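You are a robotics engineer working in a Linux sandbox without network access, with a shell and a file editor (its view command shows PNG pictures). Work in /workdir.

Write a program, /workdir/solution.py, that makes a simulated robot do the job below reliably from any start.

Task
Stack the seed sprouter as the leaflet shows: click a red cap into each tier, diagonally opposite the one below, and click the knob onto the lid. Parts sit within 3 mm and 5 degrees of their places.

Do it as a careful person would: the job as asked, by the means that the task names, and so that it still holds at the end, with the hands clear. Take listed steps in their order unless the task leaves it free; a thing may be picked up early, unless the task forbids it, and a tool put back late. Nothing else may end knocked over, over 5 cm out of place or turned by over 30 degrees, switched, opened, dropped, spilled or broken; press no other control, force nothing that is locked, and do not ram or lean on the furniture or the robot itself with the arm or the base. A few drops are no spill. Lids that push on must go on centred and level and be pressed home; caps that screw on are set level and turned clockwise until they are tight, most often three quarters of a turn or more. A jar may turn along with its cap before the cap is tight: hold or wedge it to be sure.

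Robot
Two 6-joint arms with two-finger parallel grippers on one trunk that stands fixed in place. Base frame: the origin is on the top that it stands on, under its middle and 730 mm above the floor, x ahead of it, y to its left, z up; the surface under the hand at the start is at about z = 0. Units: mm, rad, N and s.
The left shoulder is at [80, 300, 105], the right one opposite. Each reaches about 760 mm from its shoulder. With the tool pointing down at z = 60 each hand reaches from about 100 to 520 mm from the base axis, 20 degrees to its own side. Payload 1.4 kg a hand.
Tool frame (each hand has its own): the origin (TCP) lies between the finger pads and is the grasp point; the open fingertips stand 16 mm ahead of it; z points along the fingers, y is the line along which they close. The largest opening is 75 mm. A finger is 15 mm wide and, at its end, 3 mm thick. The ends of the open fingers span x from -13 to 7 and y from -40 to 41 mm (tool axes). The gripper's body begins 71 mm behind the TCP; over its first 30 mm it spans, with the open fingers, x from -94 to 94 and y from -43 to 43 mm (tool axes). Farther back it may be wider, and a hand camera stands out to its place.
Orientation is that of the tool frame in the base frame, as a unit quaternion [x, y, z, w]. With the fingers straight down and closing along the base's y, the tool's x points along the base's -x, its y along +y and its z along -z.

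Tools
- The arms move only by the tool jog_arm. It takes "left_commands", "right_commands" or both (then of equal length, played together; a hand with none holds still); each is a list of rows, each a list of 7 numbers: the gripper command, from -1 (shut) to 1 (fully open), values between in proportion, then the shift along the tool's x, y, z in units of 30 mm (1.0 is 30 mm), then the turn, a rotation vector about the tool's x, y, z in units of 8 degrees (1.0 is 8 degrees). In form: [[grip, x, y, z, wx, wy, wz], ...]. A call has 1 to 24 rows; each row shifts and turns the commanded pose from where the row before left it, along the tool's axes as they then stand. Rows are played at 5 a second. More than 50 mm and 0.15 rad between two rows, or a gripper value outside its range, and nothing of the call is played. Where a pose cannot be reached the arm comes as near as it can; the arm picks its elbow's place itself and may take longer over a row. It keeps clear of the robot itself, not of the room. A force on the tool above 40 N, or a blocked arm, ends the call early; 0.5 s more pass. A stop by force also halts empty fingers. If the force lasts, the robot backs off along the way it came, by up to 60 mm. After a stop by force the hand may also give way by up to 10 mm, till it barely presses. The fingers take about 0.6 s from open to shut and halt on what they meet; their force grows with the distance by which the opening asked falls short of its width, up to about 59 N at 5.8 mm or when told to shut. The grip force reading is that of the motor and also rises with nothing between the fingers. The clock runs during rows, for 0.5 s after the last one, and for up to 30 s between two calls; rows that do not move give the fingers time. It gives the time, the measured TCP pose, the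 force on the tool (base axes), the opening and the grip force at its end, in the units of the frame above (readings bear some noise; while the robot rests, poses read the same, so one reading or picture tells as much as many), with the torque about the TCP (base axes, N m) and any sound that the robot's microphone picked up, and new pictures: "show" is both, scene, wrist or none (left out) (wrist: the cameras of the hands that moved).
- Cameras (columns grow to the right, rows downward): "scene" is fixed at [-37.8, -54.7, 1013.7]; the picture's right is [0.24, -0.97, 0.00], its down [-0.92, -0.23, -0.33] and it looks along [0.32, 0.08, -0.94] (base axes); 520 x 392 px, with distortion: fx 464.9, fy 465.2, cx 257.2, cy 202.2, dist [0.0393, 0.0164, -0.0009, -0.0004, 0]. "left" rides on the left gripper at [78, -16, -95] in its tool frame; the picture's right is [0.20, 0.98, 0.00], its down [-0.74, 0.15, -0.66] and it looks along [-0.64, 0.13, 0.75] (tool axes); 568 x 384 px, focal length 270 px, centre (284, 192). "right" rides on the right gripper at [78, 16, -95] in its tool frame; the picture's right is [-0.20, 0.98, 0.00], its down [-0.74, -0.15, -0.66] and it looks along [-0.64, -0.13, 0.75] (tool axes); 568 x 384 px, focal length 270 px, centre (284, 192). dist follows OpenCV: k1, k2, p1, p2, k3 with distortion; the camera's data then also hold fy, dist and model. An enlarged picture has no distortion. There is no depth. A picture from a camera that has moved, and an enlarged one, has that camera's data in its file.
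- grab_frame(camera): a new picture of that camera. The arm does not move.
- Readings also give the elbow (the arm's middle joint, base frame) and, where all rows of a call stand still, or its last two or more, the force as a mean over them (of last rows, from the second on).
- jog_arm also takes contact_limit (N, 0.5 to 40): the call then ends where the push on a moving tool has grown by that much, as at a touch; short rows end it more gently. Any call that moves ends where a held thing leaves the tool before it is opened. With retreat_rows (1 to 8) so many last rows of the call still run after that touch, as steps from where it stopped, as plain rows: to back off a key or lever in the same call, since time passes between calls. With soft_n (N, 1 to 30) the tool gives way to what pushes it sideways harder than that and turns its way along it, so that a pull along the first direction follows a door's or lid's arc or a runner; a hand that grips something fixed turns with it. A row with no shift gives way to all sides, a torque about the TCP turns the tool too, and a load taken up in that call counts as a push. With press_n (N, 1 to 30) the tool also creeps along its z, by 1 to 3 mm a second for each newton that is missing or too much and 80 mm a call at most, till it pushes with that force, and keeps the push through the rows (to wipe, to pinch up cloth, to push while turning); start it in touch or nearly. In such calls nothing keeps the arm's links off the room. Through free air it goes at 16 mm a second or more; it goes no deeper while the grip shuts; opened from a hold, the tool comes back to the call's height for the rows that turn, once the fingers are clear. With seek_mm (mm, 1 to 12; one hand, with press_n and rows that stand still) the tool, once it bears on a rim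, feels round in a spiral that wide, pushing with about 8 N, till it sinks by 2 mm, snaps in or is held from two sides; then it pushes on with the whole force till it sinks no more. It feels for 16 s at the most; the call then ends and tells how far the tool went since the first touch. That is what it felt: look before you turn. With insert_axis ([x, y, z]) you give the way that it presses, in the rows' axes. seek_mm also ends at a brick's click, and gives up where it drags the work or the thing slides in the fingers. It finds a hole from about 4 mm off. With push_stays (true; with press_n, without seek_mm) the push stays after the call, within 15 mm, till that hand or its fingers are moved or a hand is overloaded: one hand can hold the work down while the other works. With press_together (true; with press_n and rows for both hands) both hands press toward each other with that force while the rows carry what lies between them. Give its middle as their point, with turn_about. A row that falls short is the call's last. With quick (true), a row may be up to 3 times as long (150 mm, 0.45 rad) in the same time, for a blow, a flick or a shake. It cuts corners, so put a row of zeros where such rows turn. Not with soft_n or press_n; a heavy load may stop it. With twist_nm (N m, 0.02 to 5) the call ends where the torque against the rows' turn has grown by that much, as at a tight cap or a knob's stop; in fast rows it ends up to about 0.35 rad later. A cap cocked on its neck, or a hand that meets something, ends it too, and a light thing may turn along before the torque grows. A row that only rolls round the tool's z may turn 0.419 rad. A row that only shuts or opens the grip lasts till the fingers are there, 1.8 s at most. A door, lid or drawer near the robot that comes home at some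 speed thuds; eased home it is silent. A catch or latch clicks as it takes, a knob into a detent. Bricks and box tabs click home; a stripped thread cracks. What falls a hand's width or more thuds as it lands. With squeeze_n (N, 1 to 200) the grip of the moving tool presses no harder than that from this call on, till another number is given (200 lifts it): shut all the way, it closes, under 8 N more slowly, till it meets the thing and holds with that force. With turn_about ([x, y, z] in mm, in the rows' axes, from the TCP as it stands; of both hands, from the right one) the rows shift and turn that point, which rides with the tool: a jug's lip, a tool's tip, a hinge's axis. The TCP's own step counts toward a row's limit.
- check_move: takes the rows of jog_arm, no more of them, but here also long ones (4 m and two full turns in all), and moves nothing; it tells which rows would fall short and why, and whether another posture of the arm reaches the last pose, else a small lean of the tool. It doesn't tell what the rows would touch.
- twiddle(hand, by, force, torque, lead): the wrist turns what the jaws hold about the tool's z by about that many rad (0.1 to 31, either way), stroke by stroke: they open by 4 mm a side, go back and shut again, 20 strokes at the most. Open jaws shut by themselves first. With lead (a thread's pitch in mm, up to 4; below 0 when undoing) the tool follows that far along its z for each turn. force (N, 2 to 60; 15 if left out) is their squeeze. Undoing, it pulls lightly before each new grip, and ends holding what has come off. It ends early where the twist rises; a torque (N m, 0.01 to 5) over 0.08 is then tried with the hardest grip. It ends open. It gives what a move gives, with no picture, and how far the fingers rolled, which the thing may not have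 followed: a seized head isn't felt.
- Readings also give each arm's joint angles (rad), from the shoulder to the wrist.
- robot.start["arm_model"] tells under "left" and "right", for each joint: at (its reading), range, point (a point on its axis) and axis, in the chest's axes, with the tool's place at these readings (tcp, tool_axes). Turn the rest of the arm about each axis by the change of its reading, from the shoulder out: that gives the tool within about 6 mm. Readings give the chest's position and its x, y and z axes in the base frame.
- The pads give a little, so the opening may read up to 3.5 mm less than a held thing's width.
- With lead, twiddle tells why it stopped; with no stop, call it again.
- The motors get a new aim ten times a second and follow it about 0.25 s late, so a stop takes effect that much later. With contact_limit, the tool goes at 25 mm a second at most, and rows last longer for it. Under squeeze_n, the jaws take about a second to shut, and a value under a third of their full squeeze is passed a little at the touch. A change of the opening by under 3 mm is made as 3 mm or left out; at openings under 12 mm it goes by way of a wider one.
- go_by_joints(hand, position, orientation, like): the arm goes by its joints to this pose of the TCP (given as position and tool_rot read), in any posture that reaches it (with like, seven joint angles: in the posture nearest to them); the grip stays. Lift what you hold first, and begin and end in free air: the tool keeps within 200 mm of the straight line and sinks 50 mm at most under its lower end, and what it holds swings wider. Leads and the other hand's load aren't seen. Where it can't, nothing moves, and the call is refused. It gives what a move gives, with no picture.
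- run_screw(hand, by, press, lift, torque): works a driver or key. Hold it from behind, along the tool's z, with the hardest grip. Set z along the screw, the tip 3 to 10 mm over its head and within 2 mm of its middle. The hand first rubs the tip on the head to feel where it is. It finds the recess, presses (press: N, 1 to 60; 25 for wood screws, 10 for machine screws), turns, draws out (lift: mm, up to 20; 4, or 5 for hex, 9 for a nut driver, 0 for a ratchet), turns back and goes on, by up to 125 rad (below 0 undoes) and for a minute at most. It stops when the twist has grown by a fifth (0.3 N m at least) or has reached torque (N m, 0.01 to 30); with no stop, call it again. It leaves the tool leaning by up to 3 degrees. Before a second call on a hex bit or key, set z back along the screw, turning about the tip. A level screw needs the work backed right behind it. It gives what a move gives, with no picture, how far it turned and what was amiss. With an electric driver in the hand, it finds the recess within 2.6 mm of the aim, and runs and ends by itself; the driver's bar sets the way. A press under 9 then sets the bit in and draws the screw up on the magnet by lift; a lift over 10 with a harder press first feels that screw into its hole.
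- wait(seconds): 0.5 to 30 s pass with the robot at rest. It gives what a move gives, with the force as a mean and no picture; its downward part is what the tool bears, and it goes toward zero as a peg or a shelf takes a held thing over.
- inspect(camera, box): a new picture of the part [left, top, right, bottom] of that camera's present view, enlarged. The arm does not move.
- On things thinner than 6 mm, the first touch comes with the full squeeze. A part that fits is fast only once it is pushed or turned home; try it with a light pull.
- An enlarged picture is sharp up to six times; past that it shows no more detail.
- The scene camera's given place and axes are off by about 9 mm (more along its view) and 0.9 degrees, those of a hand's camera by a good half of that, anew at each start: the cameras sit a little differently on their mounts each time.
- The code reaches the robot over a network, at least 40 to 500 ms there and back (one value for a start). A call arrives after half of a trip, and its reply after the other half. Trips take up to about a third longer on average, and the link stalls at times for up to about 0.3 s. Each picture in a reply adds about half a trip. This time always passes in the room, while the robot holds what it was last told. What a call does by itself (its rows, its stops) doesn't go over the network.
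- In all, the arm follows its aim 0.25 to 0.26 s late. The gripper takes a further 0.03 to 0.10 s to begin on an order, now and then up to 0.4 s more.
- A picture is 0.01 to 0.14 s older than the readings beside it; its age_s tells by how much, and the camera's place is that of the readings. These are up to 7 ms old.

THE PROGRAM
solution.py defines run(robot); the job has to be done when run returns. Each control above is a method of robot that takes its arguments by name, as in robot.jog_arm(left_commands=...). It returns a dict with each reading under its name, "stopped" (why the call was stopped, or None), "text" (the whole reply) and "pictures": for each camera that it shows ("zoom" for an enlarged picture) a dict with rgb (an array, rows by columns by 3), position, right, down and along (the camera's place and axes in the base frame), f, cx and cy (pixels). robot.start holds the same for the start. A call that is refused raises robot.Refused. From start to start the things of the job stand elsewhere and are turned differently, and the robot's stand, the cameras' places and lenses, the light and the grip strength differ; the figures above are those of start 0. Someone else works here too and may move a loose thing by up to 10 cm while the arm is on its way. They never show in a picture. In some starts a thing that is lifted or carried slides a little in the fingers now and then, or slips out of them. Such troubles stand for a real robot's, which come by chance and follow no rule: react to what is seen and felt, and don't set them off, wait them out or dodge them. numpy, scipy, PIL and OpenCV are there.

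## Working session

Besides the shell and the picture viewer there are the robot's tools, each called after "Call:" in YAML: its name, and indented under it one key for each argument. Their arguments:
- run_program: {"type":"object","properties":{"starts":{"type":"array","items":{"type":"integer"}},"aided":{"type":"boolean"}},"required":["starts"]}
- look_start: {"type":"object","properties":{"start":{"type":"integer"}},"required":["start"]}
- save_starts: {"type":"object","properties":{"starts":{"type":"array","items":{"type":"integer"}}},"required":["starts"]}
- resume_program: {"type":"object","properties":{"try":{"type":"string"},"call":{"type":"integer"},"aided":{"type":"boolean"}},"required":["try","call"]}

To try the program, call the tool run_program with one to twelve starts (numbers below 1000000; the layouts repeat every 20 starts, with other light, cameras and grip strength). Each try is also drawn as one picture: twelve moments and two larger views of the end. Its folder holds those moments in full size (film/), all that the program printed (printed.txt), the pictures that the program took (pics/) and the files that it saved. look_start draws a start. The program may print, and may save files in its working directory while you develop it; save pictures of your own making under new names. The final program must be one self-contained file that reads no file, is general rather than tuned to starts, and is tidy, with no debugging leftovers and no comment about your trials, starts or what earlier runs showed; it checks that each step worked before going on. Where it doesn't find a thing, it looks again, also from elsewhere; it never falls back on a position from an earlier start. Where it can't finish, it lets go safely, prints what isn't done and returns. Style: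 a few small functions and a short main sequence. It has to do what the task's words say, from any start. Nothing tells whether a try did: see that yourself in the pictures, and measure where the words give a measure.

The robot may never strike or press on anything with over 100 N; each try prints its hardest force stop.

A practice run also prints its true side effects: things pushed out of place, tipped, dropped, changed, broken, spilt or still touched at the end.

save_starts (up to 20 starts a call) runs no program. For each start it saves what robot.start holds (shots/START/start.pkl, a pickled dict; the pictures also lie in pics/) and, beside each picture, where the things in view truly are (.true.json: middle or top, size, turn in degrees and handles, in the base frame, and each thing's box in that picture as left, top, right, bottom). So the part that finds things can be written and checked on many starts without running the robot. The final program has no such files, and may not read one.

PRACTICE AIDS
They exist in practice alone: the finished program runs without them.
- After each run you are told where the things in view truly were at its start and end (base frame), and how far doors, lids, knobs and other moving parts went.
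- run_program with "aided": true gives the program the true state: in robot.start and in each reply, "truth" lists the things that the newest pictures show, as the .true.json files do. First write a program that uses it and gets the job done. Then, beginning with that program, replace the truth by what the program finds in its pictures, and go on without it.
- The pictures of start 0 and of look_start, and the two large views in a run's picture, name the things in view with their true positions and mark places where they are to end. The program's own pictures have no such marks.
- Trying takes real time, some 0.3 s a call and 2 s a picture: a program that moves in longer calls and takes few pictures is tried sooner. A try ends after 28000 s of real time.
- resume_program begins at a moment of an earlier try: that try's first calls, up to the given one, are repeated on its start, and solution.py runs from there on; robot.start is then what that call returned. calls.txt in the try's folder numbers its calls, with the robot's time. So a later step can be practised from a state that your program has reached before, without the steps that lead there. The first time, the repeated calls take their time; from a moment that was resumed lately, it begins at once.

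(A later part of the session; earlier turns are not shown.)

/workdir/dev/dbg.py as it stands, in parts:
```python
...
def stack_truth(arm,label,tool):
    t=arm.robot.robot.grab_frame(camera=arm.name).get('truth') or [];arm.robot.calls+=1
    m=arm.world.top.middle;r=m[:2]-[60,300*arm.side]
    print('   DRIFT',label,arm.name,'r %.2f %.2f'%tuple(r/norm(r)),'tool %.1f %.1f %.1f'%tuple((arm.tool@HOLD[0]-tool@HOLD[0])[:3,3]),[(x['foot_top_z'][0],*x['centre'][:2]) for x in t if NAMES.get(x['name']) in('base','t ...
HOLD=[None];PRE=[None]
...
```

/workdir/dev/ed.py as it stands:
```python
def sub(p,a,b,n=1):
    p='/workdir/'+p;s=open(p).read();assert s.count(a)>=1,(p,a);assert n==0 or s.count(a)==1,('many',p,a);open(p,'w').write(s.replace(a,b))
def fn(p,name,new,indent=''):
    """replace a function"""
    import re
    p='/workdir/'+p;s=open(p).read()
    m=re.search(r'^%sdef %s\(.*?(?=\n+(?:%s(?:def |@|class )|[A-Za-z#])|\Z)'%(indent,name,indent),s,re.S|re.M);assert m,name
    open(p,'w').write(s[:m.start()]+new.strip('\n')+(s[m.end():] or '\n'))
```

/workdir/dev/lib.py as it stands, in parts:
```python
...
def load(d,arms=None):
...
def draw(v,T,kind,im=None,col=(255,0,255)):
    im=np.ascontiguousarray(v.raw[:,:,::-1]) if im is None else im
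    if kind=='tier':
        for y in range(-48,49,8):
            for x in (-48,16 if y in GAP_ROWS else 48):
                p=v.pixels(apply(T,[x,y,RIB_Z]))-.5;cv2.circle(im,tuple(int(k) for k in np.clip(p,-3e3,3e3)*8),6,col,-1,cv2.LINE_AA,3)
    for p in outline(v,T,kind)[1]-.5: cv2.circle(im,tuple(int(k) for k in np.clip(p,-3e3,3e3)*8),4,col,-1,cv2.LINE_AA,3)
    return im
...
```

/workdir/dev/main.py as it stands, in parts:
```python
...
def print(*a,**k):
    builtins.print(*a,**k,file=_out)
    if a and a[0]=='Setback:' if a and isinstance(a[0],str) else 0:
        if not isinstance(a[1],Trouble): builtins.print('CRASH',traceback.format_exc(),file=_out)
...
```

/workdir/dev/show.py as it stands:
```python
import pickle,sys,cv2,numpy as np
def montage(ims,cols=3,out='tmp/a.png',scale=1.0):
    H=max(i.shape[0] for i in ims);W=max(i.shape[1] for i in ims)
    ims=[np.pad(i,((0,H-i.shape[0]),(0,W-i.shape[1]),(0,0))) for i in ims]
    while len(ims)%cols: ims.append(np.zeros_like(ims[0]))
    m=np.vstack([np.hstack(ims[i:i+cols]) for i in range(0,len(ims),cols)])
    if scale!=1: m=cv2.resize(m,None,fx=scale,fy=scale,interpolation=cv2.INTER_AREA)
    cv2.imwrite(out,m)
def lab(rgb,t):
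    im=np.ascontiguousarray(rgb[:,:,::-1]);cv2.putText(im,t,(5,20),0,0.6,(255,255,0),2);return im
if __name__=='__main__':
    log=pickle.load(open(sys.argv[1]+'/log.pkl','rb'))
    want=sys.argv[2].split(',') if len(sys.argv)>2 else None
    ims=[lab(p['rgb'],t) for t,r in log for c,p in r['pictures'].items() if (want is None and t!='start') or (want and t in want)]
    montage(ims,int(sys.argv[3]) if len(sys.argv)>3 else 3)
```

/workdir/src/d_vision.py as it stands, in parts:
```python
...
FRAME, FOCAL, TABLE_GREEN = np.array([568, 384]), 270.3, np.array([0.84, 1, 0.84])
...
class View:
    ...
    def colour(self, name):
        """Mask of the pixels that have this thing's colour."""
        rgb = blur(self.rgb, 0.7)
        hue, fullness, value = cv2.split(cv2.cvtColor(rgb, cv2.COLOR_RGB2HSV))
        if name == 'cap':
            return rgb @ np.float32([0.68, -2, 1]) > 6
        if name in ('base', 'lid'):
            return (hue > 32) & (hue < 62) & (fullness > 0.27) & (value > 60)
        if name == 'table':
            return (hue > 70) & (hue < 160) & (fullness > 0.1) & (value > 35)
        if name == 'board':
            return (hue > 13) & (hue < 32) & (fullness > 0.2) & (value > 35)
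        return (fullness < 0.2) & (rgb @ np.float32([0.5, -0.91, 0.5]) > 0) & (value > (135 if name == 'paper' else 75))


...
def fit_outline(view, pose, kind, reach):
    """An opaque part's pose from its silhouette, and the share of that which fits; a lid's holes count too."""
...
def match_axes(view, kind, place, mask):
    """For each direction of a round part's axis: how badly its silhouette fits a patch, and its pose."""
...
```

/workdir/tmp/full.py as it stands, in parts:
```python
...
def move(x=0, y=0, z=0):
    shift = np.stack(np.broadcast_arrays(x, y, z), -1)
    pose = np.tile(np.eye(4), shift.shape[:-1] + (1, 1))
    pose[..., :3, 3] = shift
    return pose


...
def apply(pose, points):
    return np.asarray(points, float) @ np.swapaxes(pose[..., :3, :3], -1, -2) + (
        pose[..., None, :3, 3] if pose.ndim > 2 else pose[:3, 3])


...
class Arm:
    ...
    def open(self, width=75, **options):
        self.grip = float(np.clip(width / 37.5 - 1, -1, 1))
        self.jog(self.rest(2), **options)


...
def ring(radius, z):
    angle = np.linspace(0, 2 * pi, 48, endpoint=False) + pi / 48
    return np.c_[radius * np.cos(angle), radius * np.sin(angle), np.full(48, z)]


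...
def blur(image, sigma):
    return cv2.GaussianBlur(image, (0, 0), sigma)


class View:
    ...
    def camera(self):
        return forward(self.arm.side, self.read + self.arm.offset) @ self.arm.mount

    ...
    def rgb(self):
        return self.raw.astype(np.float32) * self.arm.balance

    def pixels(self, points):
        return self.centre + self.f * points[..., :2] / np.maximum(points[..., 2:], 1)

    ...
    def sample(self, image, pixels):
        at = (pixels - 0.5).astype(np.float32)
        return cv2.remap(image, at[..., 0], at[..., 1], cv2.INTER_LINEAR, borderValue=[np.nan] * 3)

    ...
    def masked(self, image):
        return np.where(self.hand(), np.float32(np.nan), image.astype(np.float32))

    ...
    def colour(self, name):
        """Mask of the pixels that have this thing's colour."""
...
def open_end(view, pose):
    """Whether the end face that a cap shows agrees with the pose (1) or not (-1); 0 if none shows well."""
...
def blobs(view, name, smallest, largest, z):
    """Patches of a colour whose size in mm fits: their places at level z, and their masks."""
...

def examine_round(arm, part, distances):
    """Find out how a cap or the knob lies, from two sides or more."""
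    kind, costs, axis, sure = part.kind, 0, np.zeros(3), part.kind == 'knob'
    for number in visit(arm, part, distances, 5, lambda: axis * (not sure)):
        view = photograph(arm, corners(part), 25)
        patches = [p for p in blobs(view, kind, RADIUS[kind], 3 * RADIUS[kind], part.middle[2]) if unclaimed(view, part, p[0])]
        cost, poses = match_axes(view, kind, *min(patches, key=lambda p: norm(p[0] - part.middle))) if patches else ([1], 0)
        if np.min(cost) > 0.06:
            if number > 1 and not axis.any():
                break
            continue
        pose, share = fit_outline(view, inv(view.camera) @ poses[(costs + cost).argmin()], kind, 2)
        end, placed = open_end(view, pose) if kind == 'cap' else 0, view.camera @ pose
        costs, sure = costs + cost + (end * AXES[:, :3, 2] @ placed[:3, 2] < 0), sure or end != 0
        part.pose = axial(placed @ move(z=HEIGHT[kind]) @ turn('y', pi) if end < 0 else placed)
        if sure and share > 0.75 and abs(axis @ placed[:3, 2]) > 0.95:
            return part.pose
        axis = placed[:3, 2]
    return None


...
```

View /workdir/tmp/a.png

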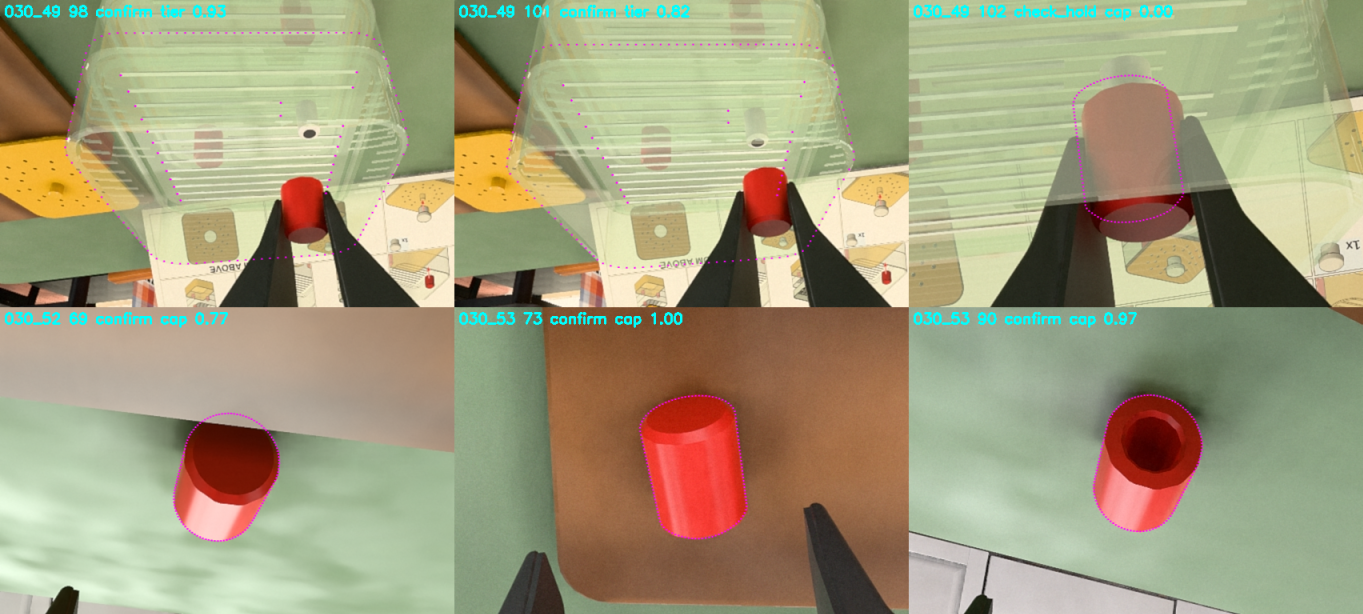

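```bash
cd /workdir && grep -E "examine cap" runs/030_start53/out.txt | head -5 | cut -c1-150;  grep -E "examine cap" runs/030_start52/out.txt | head -4 | cut -c1-150; cat > tmp/q.py <<'E'
exec(open('/workdir/dev/lib.py').read())
ims=[]
for r,idx in(('030_start53',(73,90)),('030_start52',(69,))):
    L,arms,V=load('runs/'+r)
    for i in idx:
        v=V[i];P=v.e['fit'][1];facing=P[:3,2]@P[:3,3]/norm(P[:3,3])
        face=np.array([ring(r_,22*(facing<0)) for r_ in (1.5,3,4.2,6.3)]);red=v.sample(v.masked(blur(v.rgb[...,0],1)),v.pixels(apply(P,face)))
        print(r,i,'facing %.2f'%facing,np.nanpercentile(red,(8,85)),open_end(v,P))
L,arms,V=load('runs/030_start49')
for i in (97,100):
    v=V[i];ims.append(draw(v,v.e['fit'][1],'cap',draw(v,v.e['guesses'][0],'cap',lab(v.raw,str(i)),(255,255,0))))
montage(ims,2,scale=1)
E
python3 tmp/q.py
```

```text
  [157 #57] examine cap True [248.9 288.2  20.8] lean 96 yaw 76 ([249.0, 290.0, 19.0], 71.0, 90, [10.0, 28.0])
  [161 #59] examine cap True [362.1 325.6  19.9] lean 90 yaw 98 ([361.0, 324.0, 19.0], 97.0, 90, [10.0, 28.0])
  [169 #62] examine cap True [ 216.4 -511.8   21.5] lean 91 yaw 99 ([214.0, -516.0, 19.0], -80.0, 90, [10.0, 28.0])
  [224 #75] examine cap True [ 220.3 -511.8   20.5] lean 90 yaw -81 ([216.0, -516.0, 19.0], 9.0, 90, [8.0, 30.0])
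  [260 #78] examine cap True [297.6 405.    9.9] lean 91 yaw 101 ([297.0, 403.0, 9.0], -170.0, 90, [-4.0, 21.0])
  [158 #56] examine cap True [ 149.9 -326.1    9.8] lean 95 yaw -53 ([149.0, -331.0, 9.0], -58.0, 90, [0.0, 18.0])
  [169 #60] examine cap True [399.5 259.1  19.5] lean 90 yaw -147 ([428.0, 239.0, 19.0], 107.0, 90, [10.0, 28.0])
  [175 #62] examine cap True [201.4 449.4   8.3] lean 90 yaw 86 ([245.0, 443.0, 9.0], 172.0, 90, [-4.0, 21.0])
  [227 #71] examine cap True [203.  453.7   5.4] lean 95 yaw -92 ([245.0, 443.0, 9.0], 172.0, 90, [-4.0, 21.0])
030_start53 73 facing 0.49 [168.47 193.08] -1.0
030_start53 90 facing -0.89 [ 64.41 125.59] -1.0
030_start52 69 facing -0.92 [ 69.77 112.24] -1.0
```

View /workdir/tmp/a.png

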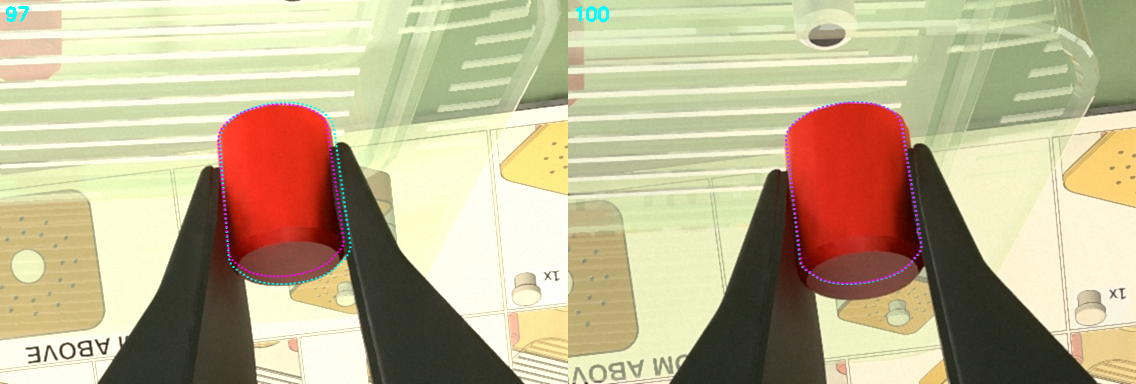

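```bash
cd /workdir && cat > tmp/q.py <<'E'
exec(open('/workdir/dev/lib.py').read())
ims=[]
for d in sorted(glob.glob('runs/0[23][890]_*')):
    if d[5:8]=='020': continue
    L,arms,V=load(d)
    for i,v in enumerate(V):
        if v.tag!='check_hold cap': continue
        P=v.e['guesses'][0];px=v.pixels(apply(P,ring(3,22)));c=np.median(v.sample(blur(v.rgb,.7),px[None])[0],0)
        f=c@[.68,-2,1];D=(v.camera@v.e['fit'][1]-v.camera@P)[:3,3]
        if f<25 or norm(D[:2])>2.5:
            print(d[5:],i,c.round(),'%.0f'%f,D.round(1));ims.append(np.where(v.colour('cap')[...,None],v.raw[...,::-1]//2+np.uint8([120,0,0]),v.raw[...,::-1]))
montage(ims[:15],5,scale=.45)
E
python3 tmp/q.py
```

```text
028_start62 88 [126.  90.  92.] -1 [ 0.3 -0.8 -1.3]
028_start62 103 [121.  58.  53.] 20 [0.1 0.2 0.4]
028_start72 86 [86. 45. 46.] 14 [ 0.2 -0.9  1. ]
028_start73 99 [137.  19.  12.] 67 [ 1.7  2.  -1.8]
028_start75 81 [114.  71.  73.] 9 [ 0.3 -0.1  0. ]
028_start75 100 [104.  53.  53.] 18 [-0.6  1.   0.7]
028_start77 101 [83. 29. 24.] 23 [-0.4 -0.6  0.6]
028_start79 136 [94. 53. 52.] 11 [ 0.6  0.1 -0.1]
029_start46 104 [124.  25.  19.] 52 [2.8 0.5 4.4]
029_start48 85 [102.  63.  61.] 4 [ 0.5 -0.4  1.3]
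029_start48 87 [109.  69.  66.] 2 [-0.1 -0.   0.1]
029_start72 86 [84. 46. 46.] 10 [ 0.  -0.3  0.2]
030_start48 88 [108.  74.  74.] -1 [ 0.4  0.1 -0.2]
030_start48 98 [124.  74.  69.] 5 [-0.1  0.4 -0.3]
030_start49 97 [122.  75.  72.] 6 [ 6.  -0.6 -4.2]
030_start49 99 [115.  68.  66.] 8 [ 2.8 -0.1 -2.2]
030_start49 100 [111.  66.  64.] 7 [ 0.6 -0.1 -0.4]
030_start49 102 [106.  65.  64.] 7 [-2.1 -1.5 -0.8]
030_start49 106 [101.  61.  58.] 6 [-1.7 -0.7 -0. ]
030_start52 92 [104.  66.  68.] 7 [-0.3  0.9  0.5]
030_start52 105 [94. 36. 29.] 22 [-0.1  0.1 -0.2]
```

View /workdir/tmp/a.png

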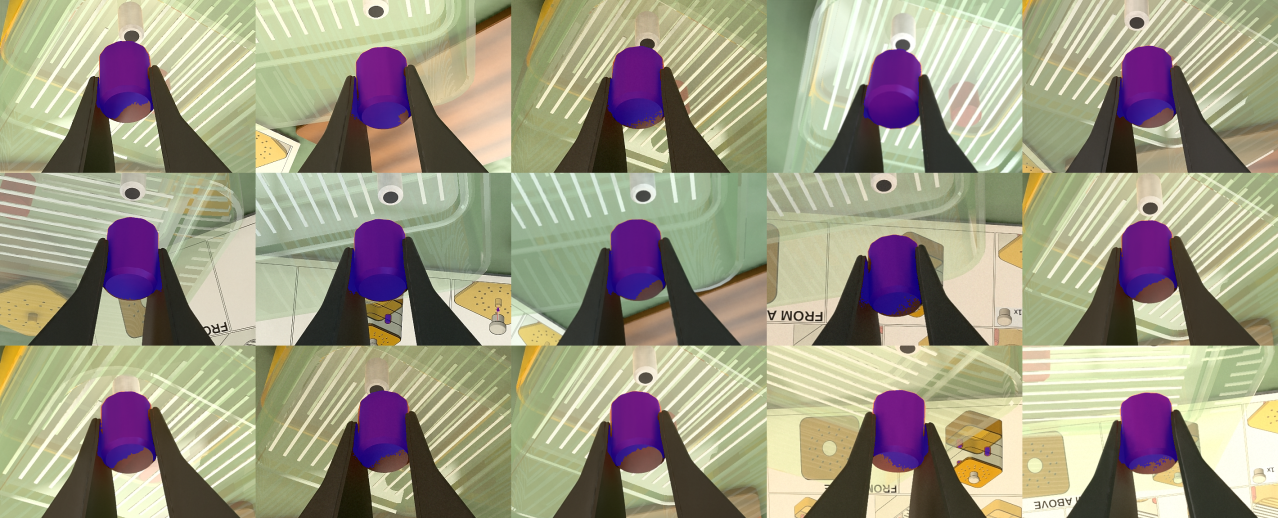

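```bash
cd /workdir && cat > tmp/e.py <<'E'
exec(open('/workdir/dev/ed.py').read())
sub('src/d_vision.py',"return rgb @ np.float32([0.68, -2, 1]) > 6","return (rgb @ np.float32([0.68, -2, 1]) > 6) | ((np.abs(hue - 177) > 169) & (fullness > 0.22) & (value > 60))")
E
python3 tmp/e.py; cat > tmp/faces.py <<'E'
exec(open('/workdir/dev/lib.py').read())
out=[]
for d in sorted(glob.glob('runs/028_*')+glob.glob('runs/029_*')+glob.glob('runs/030_*')):
    L,arms,V=load(d)
    for i,v in enumerate(V):
        if v.tag not in('examine_round','confirm cap') or v.held: continue
        if v.tag=='confirm cap': P=v.e['fit'][1]
        else:
            c=[p for k,p in v.e['parts'] if k=='cap'];mid=[apply(p,[0,0,11]) for p in c]
            if not mid: continue
            m=min(mid,key=lambda m:norm(v.pixels(apply(inv(v.camera),m))-FRAME/2))
            pt=blobs(v,'cap',9,27,m[2])
            if not pt or norm(v.pixels(apply(inv(v.camera),m))-FRAME/2)>60: continue
            cost,poses=match_axes(v,'cap',*min(pt,key=lambda p:norm(p[0]-m)))
            if cost.min()>.06: continue
            P=inv(v.camera)@poses[cost.argmin()]
        P,s=fit_outline(v,P,'cap',2)
        facing=P[:3,2]@P[:3,3]/norm(P[:3,3])
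        if s<.5 or abs(facing)<.3: continue
        x,y=np.meshgrid(*[np.arange(-10,10.01,.25)]*2);pl=P@move(z=22*(facing<0))
        flat=v.sample(v.rgb,v.pixels(apply(pl,np.stack([x,y,0*x],-1))))
        face=np.array([ring(r_,22*(facing<0)) for r_ in (1.5,3,4.2,6.3)]);red=v.sample(v.masked(blur(v.rgb[...,0],1)),v.pixels(apply(P,face)))
        if np.isnan(red).mean()>.3: continue
        lo,hi=np.nanpercentile(red,(8,85));out.append((lo/hi,abs(facing),s,d[5:8]+d[14:],i,flat,v.f/norm(P[:3,3])))
pickle.dump(out,open('tmp/faces.pkl','wb'))
out.sort(key=lambda o:o[0]);print(len(out),np.histogram([o[0] for o in out],np.arange(0,1.01,.1))[0])
sel=[o for o in out if .56<o[0]<.88];print(len(sel))
def tile(o):
    im=np.ascontiguousarray(np.nan_to_num(o[5]*1.4).clip(0,255).astype(np.uint8)[...,::-1]);im=cv2.copyMakeBorder(im,14,0,0,2,0);cv2.putText(im,'%.2f %.2f'%o[:2],(0,11),0,.42,(255,255,255));return im
T=[tile(o) for o in sel[:112]];T+=[0*T[0]]*(-len(T)%16);cv2.imwrite('tmp/a.png',np.vstack([np.hstack(T[i:i+16]) for i in range(0,len(T),16)]))
E
python3 tmp/faces.py
```

```text
438 [  0   0   5  12  17  44  26  15  12 307]
58/workdir/tmp/full.py:786: RuntimeWarning: invalid value encountered in sqrt
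  size = np.sqrt(stats[:, cv2.CC_STAT_AREA] * np.minimum(1 / slant, 1)) * depth / view.f
```

View /workdir/tmp/a.png

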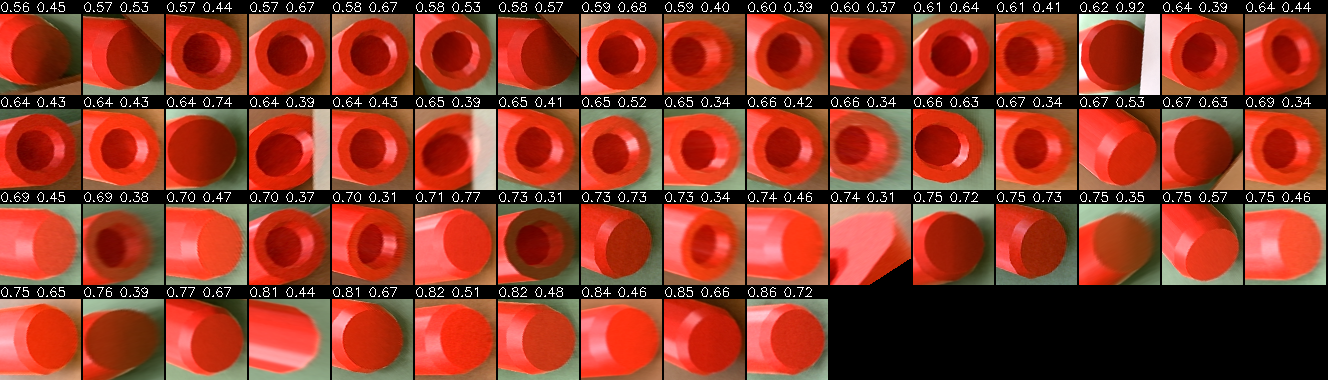

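```bash
cd /workdir && cat > tmp/q.py <<'E'
exec(open('/workdir/dev/lib.py').read())
out=pickle.load(open('tmp/faces.pkl','rb'));R=[]
for o in out:
    red=blur(np.nan_to_num(o[5][...,0]),1);s=lambda r: ndimage.map_coordinates(red,(ring(r,0)[:,1::-1].T+10)*4,order=1)
    rim=s(6.3);R.append((np.median([s(1),s(2.5)])/np.median(np.minimum(rim[:24],rim[24:])),o))
R.sort(key=lambda r:r[0]);print(np.histogram([r[0] for r in R],np.arange(.2,1.21,.05)))
sel=[r for r in R if .68<r[0]<.985];print(len(sel))
def tile(q,o):
    im=np.ascontiguousarray(np.nan_to_num(o[5]*1.4).clip(0,255).astype(np.uint8)[...,::-1]);im=cv2.copyMakeBorder(im,14,0,0,2,0);cv2.putText(im,'%.2f %.2f'%(q,o[1]),(0,11),0,.42,(255,255,255));return im
T=[tile(*o) for o in sel[:80]];T+=[0*T[0]]*(-len(T)%16);cv2.imwrite('tmp/a.png',np.vstack([np.hstack(T[i:i+16]) for i in range(0,len(T),16)]))
E
python3 tmp/q.py
```

```text
(array([  0,   0,   4,   2,   3,   7,   5,   8,   9,  11,  14,   4,   9,   4,   2,  26, 254,  53,   5,   4]), array([0.2 , 0.25, 0.3 , 0.35, 0.4 , 0.45, 0.5 , 0.55, 0.6 , 0.65, 0.7 , 0.75, 0.8 , 0.85, 0.9 , 0.95, 1.  , 1.05, 1.1 , 1.15, 1.2 ]))
41
```

View /workdir/tmp/a.png

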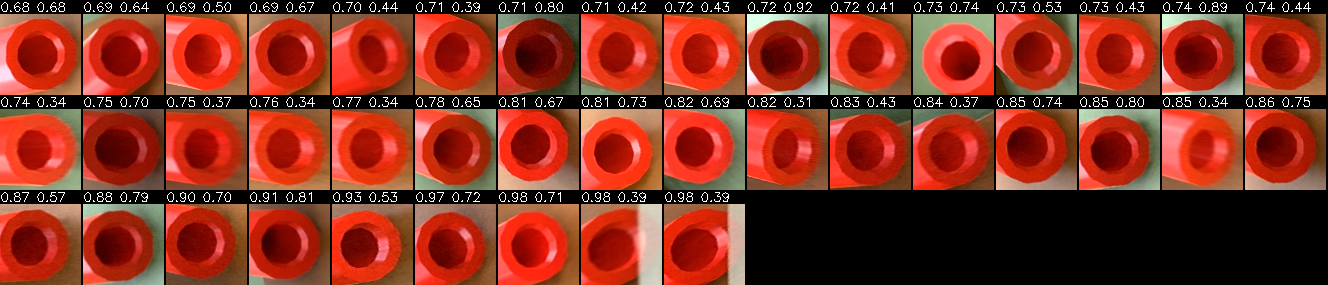

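```bash
cd /workdir && cat > tmp/q.py <<'E'
exec(open('/workdir/dev/lib.py').read())
out=pickle.load(open('tmp/faces.pkl','rb'));R=[]
F=np.concatenate([ring(r,1) for r in (1.5,3,4.2,5.5)])
for o in out:
    red=blur(np.nan_to_num(o[5][...,0]),1);s=ndimage.map_coordinates(red,(F[:,1::-1].T+10)*4,order=1)
    res=s-F@np.linalg.lstsq(F,s,rcond=None)[0]
    R.append((np.median(np.abs(res))/s.mean()*10,o))
R.sort(key=lambda r:r[0]);print(np.histogram([r[0] for r in R],np.arange(0,1.51,.1))[0])
sel=[r for r in R if .15<r[0]<.95];print(len(sel))
def tile(q,o):
    im=np.ascontiguousarray(np.nan_to_num(o[5]*1.4).clip(0,255).astype(np.uint8)[...,::-1]);im=cv2.copyMakeBorder(im,14,0,0,2,0);cv2.putText(im,'%.2f %.2f'%(q,o[1]),(0,11),0,.42,(255,255,255));return im
T=[tile(*o) for o in sel[:64]];T+=[0*T[0]]*(-len(T)%16);cv2.imwrite('tmp/a.png',np.vstack([np.hstack(T[i:i+16]) for i in range(0,len(T),16)]))
E
python3 tmp/q.py
```

```text
[285  18  10   8   6   7   6   6   8   5   9  10   5  11   9]
57
```

View /workdir/tmp/a.png

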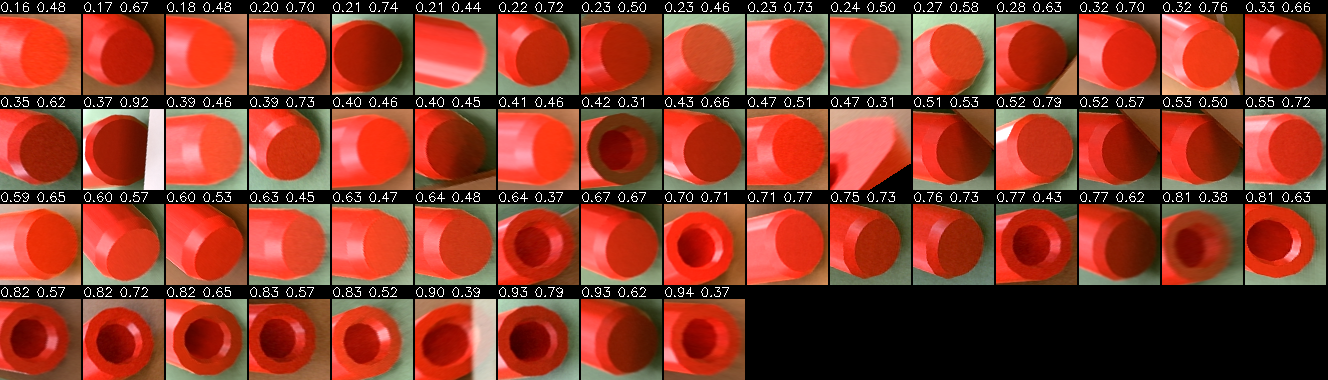

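```bash
cd /workdir; wc -l src/*.py; cat src/a_geom.py src/b_world.py src/c_arm.py
```

```text
  120 src/a_geom.py
  128 src/b_world.py
  196 src/c_arm.py
  331 src/d_vision.py
  224 src/e_survey.py
  106 src/f_look.py
  143 src/g_plan.py
  130 src/h_find.py
  190 src/i_handle.py
   72 src/j_main.py
 1640 total
"""Stacks a seed sprouter: three tiers with a siphon cap each, the lid and its knob.

Poses are 4 x 4 matrices in mm, often in batches. A part's frame has its origin in the
middle of its underside. Everything is found and measured with the two hand cameras.
"""
from collections import namedtuple

import cv2
import numpy as np
from numpy import pi, radians
from numpy.linalg import inv, norm
from scipy import ndimage
from scipy.sparse.csgraph import dijkstra
from scipy.spatial.transform import Rotation


class Trouble(Exception):
    """A step did not work."""


# ---------------------------------------------------------------- geometry

def move(x=0, y=0, z=0):
    shift = np.stack(np.broadcast_arrays(x, y, z), -1)
    pose = np.tile(np.eye(4), shift.shape[:-1] + (1, 1))
    pose[..., :3, 3] = shift
    return pose


def turn(axis, angle):
    i, j = {'x': (1, 2), 'y': (2, 0), 'z': (0, 1)}[axis]
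    pose = np.tile(np.eye(4), np.shape(angle) + (1, 1))
    pose[..., i, i] = pose[..., j, j] = np.cos(angle)
    pose[..., j, i] = np.sin(angle)
    pose[..., i, j] = -np.sin(angle)
    return pose


def twist(step):
    """The pose for a shift and a rotation vector."""
    pose = np.eye(4)
    pose[:3, :3] = cv2.Rodrigues(np.array(step[3:], float))[0]
    pose[:3, 3] = step[:3]
    return pose


def untwist(pose):
    return np.r_[pose[:3, 3], Rotation.from_matrix(pose[:3, :3]).as_rotvec()]


def apply(pose, points):
    return np.asarray(points, float) @ np.swapaxes(pose[..., :3, :3], -1, -2) + (
        pose[..., None, :3, 3] if pose.ndim > 2 else pose[:3, 3])


def grid(*axes):
    return [a.ravel() for a in np.meshgrid(*axes, indexing='ij')]


def heading(pose):
    return np.arctan2(pose[..., 1, 0], pose[..., 0, 0])


def lean(pose):
    """Angle between a pose's z and the vertical."""
    return np.arccos(np.clip(pose[..., 2, 2], -1, 1))


def levelled(pose):
    return move(*pose[:3, 3]) @ turn('z', heading(pose))


def pointing_down(yaw, tilt):
    """Tool orientation with the camera looking toward yaw; tilt swings the fingers that way."""
    return turn('z', yaw) @ turn('y', pi - np.asarray(tilt))


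# ---------------------------------------------------------------- arm kinematics

SIDES = {'left': 1, 'right': -1}
SHOULDER, UPPER, FORE, BEND, NECK, HAND = (20, 0, 104.9), 264, 252.2, 0.2402, 73.9, (44, 0, 166.4)
LOW = np.array([-2.583, -1.535, 0.45, -1.535, 0.035, -2.059])
HIGH = np.array([3.019, 2.059, 3.054, 1.535, 3.106, 2.059])
STICTION = np.array([4, 7, 9, 6, 7, 7]) * 1e-3
STIFFNESS = np.array([80, 80, 80, 10, 10, 10]) * 1e3


def links(side, joints):
    """Frames of the upper arm, forearm, wrist and tool."""
    a, b, c, d, e, f = np.moveaxis(np.asarray(joints), -1, 0)
    upper = move(60, 300 * side) @ turn('z', -side * a) @ move(*SHOULDER) @ turn('y', b)
    fore = upper @ move(z=UPPER) @ turn('y', c - BEND)
    wrist = fore @ move(z=FORE) @ turn('y', d + BEND)
    tool = wrist @ move(z=NECK) @ turn('x', side * (pi / 2 - e)) @ turn('z', -side * f) @ move(*HAND)
    return upper, fore, wrist, tool


def forward(side, joints):
    return links(side, joints)[-1]


def inverse(side, tool):
    """Joints for a tool pose; where it is out of reach, some are past their stops."""
    x, y, z = np.moveaxis(tool[..., :3, 3] - tool[..., :3, :3] @ HAND - [60, 300 * side, SHOULDER[2]], -1, 0)
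    swing = np.arctan2(y, x)
    local = turn('z', -swing) @ tool
    pitch = np.arctan2(local[..., 0, 2], local[..., 2, 2]) % (2 * pi)
    sway = -np.arcsin(np.clip(local[..., 1, 2], -1, 1))
    roll = heading(turn('x', -sway) @ turn('y', -pitch) @ local)
    out, up = np.hypot(x, y) - SHOULDER[0] - NECK * np.sin(pitch), z - NECK * np.cos(pitch)
    elbow = np.arccos(np.clip((out ** 2 + up ** 2 - UPPER ** 2 - FORE ** 2) / (2 * UPPER * FORE), -1, 1))
    lift = np.arctan2(out, up) - np.arctan2(FORE * np.sin(elbow), UPPER + FORE * np.cos(elbow))
    return np.stack([-side * swing, lift, elbow + BEND, pitch - lift - elbow - BEND,
                     pi / 2 - side * sway, -side * roll], -1)


def slack(joints):
    """How far the nearest joint is from its stop."""
    return np.minimum(joints - LOW, HIGH - joints).min(-1)


# ---------------------------------------------------------------- parts and room

HALF, CORNER, WALL, BOARD, BOARD_HALVES = 62, 18, 3, 10, (150, 120)
HEIGHT = {'base': 50, 'tier': 44, 'lid': 23, 'cap': 22, 'knob': 28}
RADIUS = {'base': 80, 'tier': 80, 'lid': 80, 'cap': 9, 'knob': 15}
NEEDED = {'base': 1, 'tier': 3, 'lid': 1, 'cap': 3, 'knob': 1}
ROUND = ('cap', 'knob')
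FOOT, LID_TOP, PEG, NOZZLE, LEAFLET_WIDTH = 7, 12, 6, (28, 28), 420
NOWHERE = move(x=-2000)


class Part:
    def __init__(self, kind, pose):
        self.kind, self.pose = kind, pose
        self.known = False      # it has been measured from close by and not been disturbed since

    @property
    def middle(self):
        return apply(self.pose, [0, 0, HEIGHT[self.kind] / 2])

    def distance(self, points):
        """Signed distance of points from the part's surface."""
        x, y, z = np.moveaxis(apply(inv(self.pose), points), -1, 0)
        height = HEIGHT[self.kind]
        if self.kind in ROUND:
            return prism(np.hypot(x, y) - RADIUS[self.kind], z, height)
        side = box(np.abs(x) - HALF + CORNER, np.abs(y) - HALF + CORNER) - CORNER
        if self.kind == 'lid':
            return np.minimum(prism(side, z, LID_TOP), prism(np.hypot(x, y) - PEG, z, height))
        return np.minimum(prism(np.abs(side + WALL / 2) - WALL / 2, z, height), prism(side, z, 6))

    def balls(self):
        """Spheres (x, y, z, radius) that cover the part."""
        height = HEIGHT[self.kind]
        if self.kind in ROUND:
            return np.array([[0, 0, height / 2, RADIUS[self.kind] + 2]])
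        x, y, z = grid(np.linspace(-54, 54, 5), np.linspace(-54, 54, 5), [8] if self.kind == 'lid' else [8, height - 8])
        return np.c_[x, y, z, np.full(len(x), 8)]


def like(pose, other, kind):
    """The symmetric twin of a pose that is nearest to another pose."""
    period = {'tier': pi, 'base': pi / 2, 'lid': pi / 2}[kind]
    return pose @ turn('z', period * np.round(heading(inv(pose) @ other) / period))


def box(a, b):
    return np.hypot(np.maximum(a, 0), np.maximum(b, 0)) + np.minimum(np.maximum(a, b), 0)


def prism(side, z, height):
    return box(side, np.abs(z - height / 2) - height / 2)


def hand_balls(side, width):
    """Spheres that cover the gripper and its camera, in the tool frame."""
    slices = ((14, -3, 5, 2), (5, -12, 4, 3), (-7, -24, 3, 4), (-20, -36, 1, 6), (-33, -52, -1, 9), (-56, -82, -5, 13))
    balls = [(x, y * (width / 2 + r), z, r) for z, far, near, r in slices
             for x in np.linspace(far, near, 3 if z > 0 else 4) for y in (-1, 1)]
    balls += [(x, y, -76, 27) for x in (-70, -44, -18) for y in (-24, 24)]
    balls += [(-44, 0, -120, 33), (-44, 0, -165, 36), (30, -8 * side, -118, 14), (87, -18 * side, -106, 17)]
    return np.array(balls, float)


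class World:
    """What is known of the table: parts, boards and the leaflet."""

    def __init__(self):
        self.arms, self.parts, self.stack, self.boards = [], [], [], []
        self.table = 65                      # until all is found, nothing goes lower than this
        self.leaflet = (405, -430, 230)      # foot line and both ends; at first, wherever it may stand
        self.setbacks, self.failed_grips, self.random = 0, [], np.random.default_rng(0)

    def jitter(self, shape=None):
        """Noise from 0 to 1 at most for choices, so that what keeps going wrong is tried differently."""
        return self.random.uniform(0, np.clip(self.setbacks - 1, 0, 4) / 4, shape)

    def loose(self, kind):
        return [p for p in self.parts if p.kind == kind and p not in self.stack]

    @property
    def top(self):
        return [p for p in self.stack if p.kind not in ROUND][-1]

    def update(self, part, pose):
        """Note a measured pose; the whole stack goes along with a part of it."""
        part.known = True
        if part not in self.stack:
            part.pose = pose
            return
        change = levelled(like(pose, part.pose, part.kind)) @ inv(part.pose)
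        for other in self.stack:
            other.pose = change @ other.pose

    def landing(self, eye, place):
        """Where a small thing that shows at this place lies: there, or on a big part in the line of sight."""
        for part in sorted((p for p in self.parts if p.kind not in ROUND), key=lambda p: -p.pose[2, 3]):
            point = eye + (place - eye) * (part.pose[2, 3] + 16 - eye[2]) / (place[2] - eye[2])
            if np.abs(apply(inv(part.pose), point)[:2]).max() < HALF - 6:
                return point
        return place

    def board_distance(self, points):
        """Signed distance from the boards' outlines, seen from above."""
        sides = [np.abs(apply(inv(board), points)[..., :2]) - BOARD_HALVES for board in self.boards]
        return np.min([box(s[..., 0], s[..., 1]) for s in sides] + [np.full(points.shape[:-1], 999)], axis=0)

    def floor(self, points):
        return BOARD * (self.board_distance(points) < 0)

    def floor_distance(self, points):
        return np.minimum(points[..., 2] - self.table, box(self.board_distance(points) - 3, points[..., 2] - BOARD))

    def leaflet_distance(self, points):
        x, y, z = np.moveaxis(points, -1, 0)
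        foot, right, left = self.leaflet
        return box(np.maximum(0.94 * (foot - x) + 0.34 * z, z - 270), np.maximum(right - y, y - left))

    def distance(self, points, ignore=()):
        """Distance from everything that stands on the table."""
        x, y, z = np.moveaxis(points, -1, 0)
        pole, column = np.hypot(x, y), np.hypot(x - 60, np.abs(y) - 300)
        plate = box(np.abs(x - 60) - 36, np.abs(np.abs(y) - 300) - 100)
        found = [self.leaflet_distance(points), pole - 38, box(pole - 55, z - 70), box(column - 42, z - 130),
                 box(plate, z - 20)]
        return np.min(found + [p.distance(points) for p in self.parts if p not in ignore], axis=0)


# ---------------------------------------------------------------- moving an arm

PARKED = np.array([-1.0, -0.3, 1.6, 1.3, 1.57, 0])
MARGIN = 18


class Arm:
    """One arm. Its poses and joints are the true ones, as far as its calibration knows them."""

    def __init__(self, robot, name, world):
        self.robot, self.name, self.side, self.world = robot, name, SIDES[name], world
        self.sag, self.balance, self.tips = np.zeros(6), np.ones(3, np.float32), None
        self.grip, self.held, self.hold, self.snaps = 1., None, None, 0
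        self.note(robot.start)
        self.aim, self.offset = self.read.copy(), np.zeros(6)
        picture = robot.start['pictures'][name]
        camera = move(*picture['position'])
        camera[:3, :3] = Rotation.from_matrix(np.c_[picture['right'], picture['down'], picture['along']]).as_matrix()
        self.mount = self.told_mount = inv(self.tool) @ camera

    def note(self, reply):
        pose = move(*reply[self.name + '_position'])
        pose[:3, :3] = Rotation.from_quat(reply[self.name + '_tool_rot']).as_matrix()
        self.reply, self.read = reply, inverse(self.side, pose)
        self.width = reply[self.name + '_width']
        self.snaps += 'snap' in str(reply.get('heard'))

    @property
    def joints(self):
        return self.read + self.offset

    @property
    def tool(self):
        return forward(self.side, self.joints)

    def reachable(self, tools, spare=0.05):
        return slack(inverse(self.side, tools) - self.offset) > spare

    def clearance(self, joints, width=None, ignore=(), load=None):
        """Least distance of arm, hand and load from the things, and from the floor."""
        balls = hand_balls(self.side, self.width if width is None else width)
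        if load is not None:
            balls = np.r_[balls, load]
        upper, fore, wrist, tool = links(self.side, joints)
        points = np.concatenate([apply(tool, balls[:, :3]), apply(wrist, [[0, 0, 0], [45, 0, NECK], [-45, 0, NECK]]),
                                 apply(fore, [[0, 0, 130], [0, 0, 190]])], -2)
        radii = np.r_[balls[:, 3], [42] * 5]
        other_arm = norm(points[..., :2] - [50, -285 * self.side], axis=-1) - 95
        things = np.minimum(self.world.distance(points, (*ignore, self.held)), other_arm) - radii
        x, y, z = np.moveaxis(apply(inv(upper), points[..., :-5, :]), -1, 0)
        own = box(np.hypot(x, y), np.abs(z - UPPER / 2) - UPPER / 2) - 50 - radii[:-5]
        return np.minimum(things.min(-1), own.min(-1)), (self.world.floor_distance(points) - radii).min(-1)

    def room(self, joints):
        """Clearance of the arm as it is now, with what it carries."""
        load = None
        if self.held:
            load = self.held.balls()
            load[:, :3] = apply(self.hold, load[:, :3])
        return np.minimum(*self.clearance(joints, load=load))

    def route(self, goal):
        """Waypoints to the goal: the shortest free way through a random roadmap."""
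        ends = np.array([self.joints, goal])
        end_room, end_places = self.room(ends), forward(self.side, ends)[:, :3, 3]

        def free(a, b):
            path = np.linspace(a, b, int(np.abs(b - a).max() / 0.04) + 2)
            away = norm(forward(self.side, path)[:, None, :3, 3] - end_places, axis=-1)
            return (self.room(path) > np.minimum(MARGIN, (end_room - 1 + 0.1 * away).min(1))).all()

        if free(*ends):
            return [goal]
        for spread in (0.2, 0.35, 0.55):
            nodes = ends[0] + self.world.random.uniform(-0.1, 1.1, (400, 1)).clip(0, 1) * (goal - ends[0])
            nodes += self.world.random.normal(0, spread, nodes.shape) * [0.7, 1, 1, 1, 0.6, 0.6]
            nodes = nodes[slack(nodes - self.offset) > 0.08]
            nodes = np.r_[ends, nodes[self.room(nodes) > MARGIN + 5][:70]]
            places = np.c_[forward(self.side, nodes)[:, :3, 3] * [1, 1, 1.5], nodes * 120]
            cost, checked = norm(places[:, None] - places, axis=-1) + 40, set()
            for _ in range(400):
                before = dijkstra(cost, indices=1, return_predecessors=True)[1]
                path = [0]
                while path[-1] >= 0 and path[-1] != 1:
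                    path.append(before[path[-1]])
                if path[-1] < 0:
                    break
                for a, b in zip(path, path[1:]):
                    if (a, b) not in checked and not free(nodes[a], nodes[b]):
                        cost[a, b] = cost[b, a] = 0
                        break
                    checked.add((a, b))
                else:
                    return nodes[path[1:]]
        raise Trouble('no free way for the %s arm' % self.name)

    def jog(self, rows, **options):
        for i in range(0, len(rows), 24):
            self.note(self.robot.jog_arm(**{self.name + '_commands': rows[i:i + 24]}, **options))
            if self.reply['stopped']:
                return False
        return True

    def rest(self, count):
        return [[self.grip, 0, 0, 0, 0, 0, 0]] * count

    def rows(self, aims, step=26):
        """Rows of jog_arm that lead from the present aim through these ones, straight in the joints."""
        rows = []
        for aim in aims:
            tools = forward(self.side, np.linspace(self.aim, aim, 12))
            length = norm(np.diff(tools[:, :3, 3], axis=0), axis=1).max() * 11
            count = int(max(length / step, np.abs(aim - self.aim).sum() / 0.14)) + 1
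            tools = forward(self.side, np.linspace(self.aim, aim, count + 1))
            rows += [[self.grip, *(untwist(d) / np.repeat([30, radians(8)], 3)).tolist()]
                     for d in inv(tools[:-1]) @ tools[1:]]
            rows += self.rest(1)
            self.aim = aim
        return rows

    def order(self, aim):
        """Give the motors an absolute aim close by; false if the robot refuses it."""
        aim = np.clip(aim, LOW + 0.004, HIGH - 0.004)
        pose = forward(self.side, aim)
        try:
            self.note(self.robot.go_by_joints(
                hand=self.name, position=pose[:3, 3].tolist(), like=np.insert(aim, 2, 0).tolist(),
                orientation=Rotation.from_matrix(pose[:3, :3]).as_quat().tolist()))
        except self.robot.Refused:
            return False
        self.aim = aim
        return True

    def send(self, aim):
        if not self.order(aim):
            self.jog(self.rows([aim]))
        if self.reply['stopped']:
            raise Trouble('the %s arm stopped: %s' % (self.name, self.reply['stopped']))

    def regain(self, back=0):
        """After a stop or a shortfall, set the aim where the arm is; failing that, a little way back."""
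        self.aim = self.read + self.sag
        for share in (0, 0.05, 0.15):
            if self.order(self.aim + share * back):
                break

    def travel(self, goal):
        """Go through free air to these joints; the other arm first makes way."""
        for other in self.world.arms:
            if other is not self and goal is not PARKED and np.abs(other.joints - PARKED).max() > 0.15:
                other.travel(PARKED)
        start, aims = self.read, [joints - self.offset + self.sag for joints in self.route(goal)]
        if not self.jog(self.rows(aims) + self.rest(2)) or np.abs(goal - self.joints).max() > 0.08:
            why = self.reply['stopped'] or 'it fell short'
            self.regain(start - self.read)
            raise Trouble('the %s arm stopped on its way: %s' % (self.name, why))

    def go(self, tool):
        self.travel(inverse(self.side, tool))

    def step(self, tool, learn=0.4):
        """One step to a near pose, aiming beyond it by as much as the joints stick."""
        goal = inverse(self.side, tool)
        if not self.reachable(tool, -0.12):
            raise Trouble('a pose is out of reach')
        self.send(goal - self.offset + self.sag + STICTION * np.tanh((goal - self.joints) / 1.5e-3))
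        self.sag = np.clip(self.sag + learn * np.clip(goal - self.joints, -0.01, 0.01), -0.03, 0.03)
        return self.tool[:3, 3] - tool[:3, 3]

    def settle(self, tool, within=0.6):
        for _ in range(6):
            error = norm(self.step(tool))
            if error < within:
                break
        if error > 4:
            raise Trouble('the %s hand does not get to its place' % self.name)

    def line(self, tool, pitch=14, learn=0.3):
        """Go straight to a pose."""
        start = self.tool
        change = untwist(inv(start) @ tool)
        count = int(max(norm(change[:3]) / pitch, norm(change[3:]) / 0.12)) + 1
        for i in range(1, count + 1):
            self.step(start @ twist(change * i / count), learn)

    def bearing(self, tool, force):
        """The aim at which the hand stays at a pose and pushes its part straight down: the joints are springs."""
        joints = inverse(self.side, tool)
        levers = (forward(self.side, joints + 1e-4 * np.eye(6)) @ self.hold - tool @ self.hold)[:, 2, 3] / 1e-4
        return np.clip(joints - self.offset + self.sag - force * levers / STIFFNESS, LOW + 0.004, HIGH - 0.004)

    def open(self, width=75, **options):
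        self.grip = float(np.clip(width / 37.5 - 1, -1, 1))
        self.jog(self.rest(2), **options)
```

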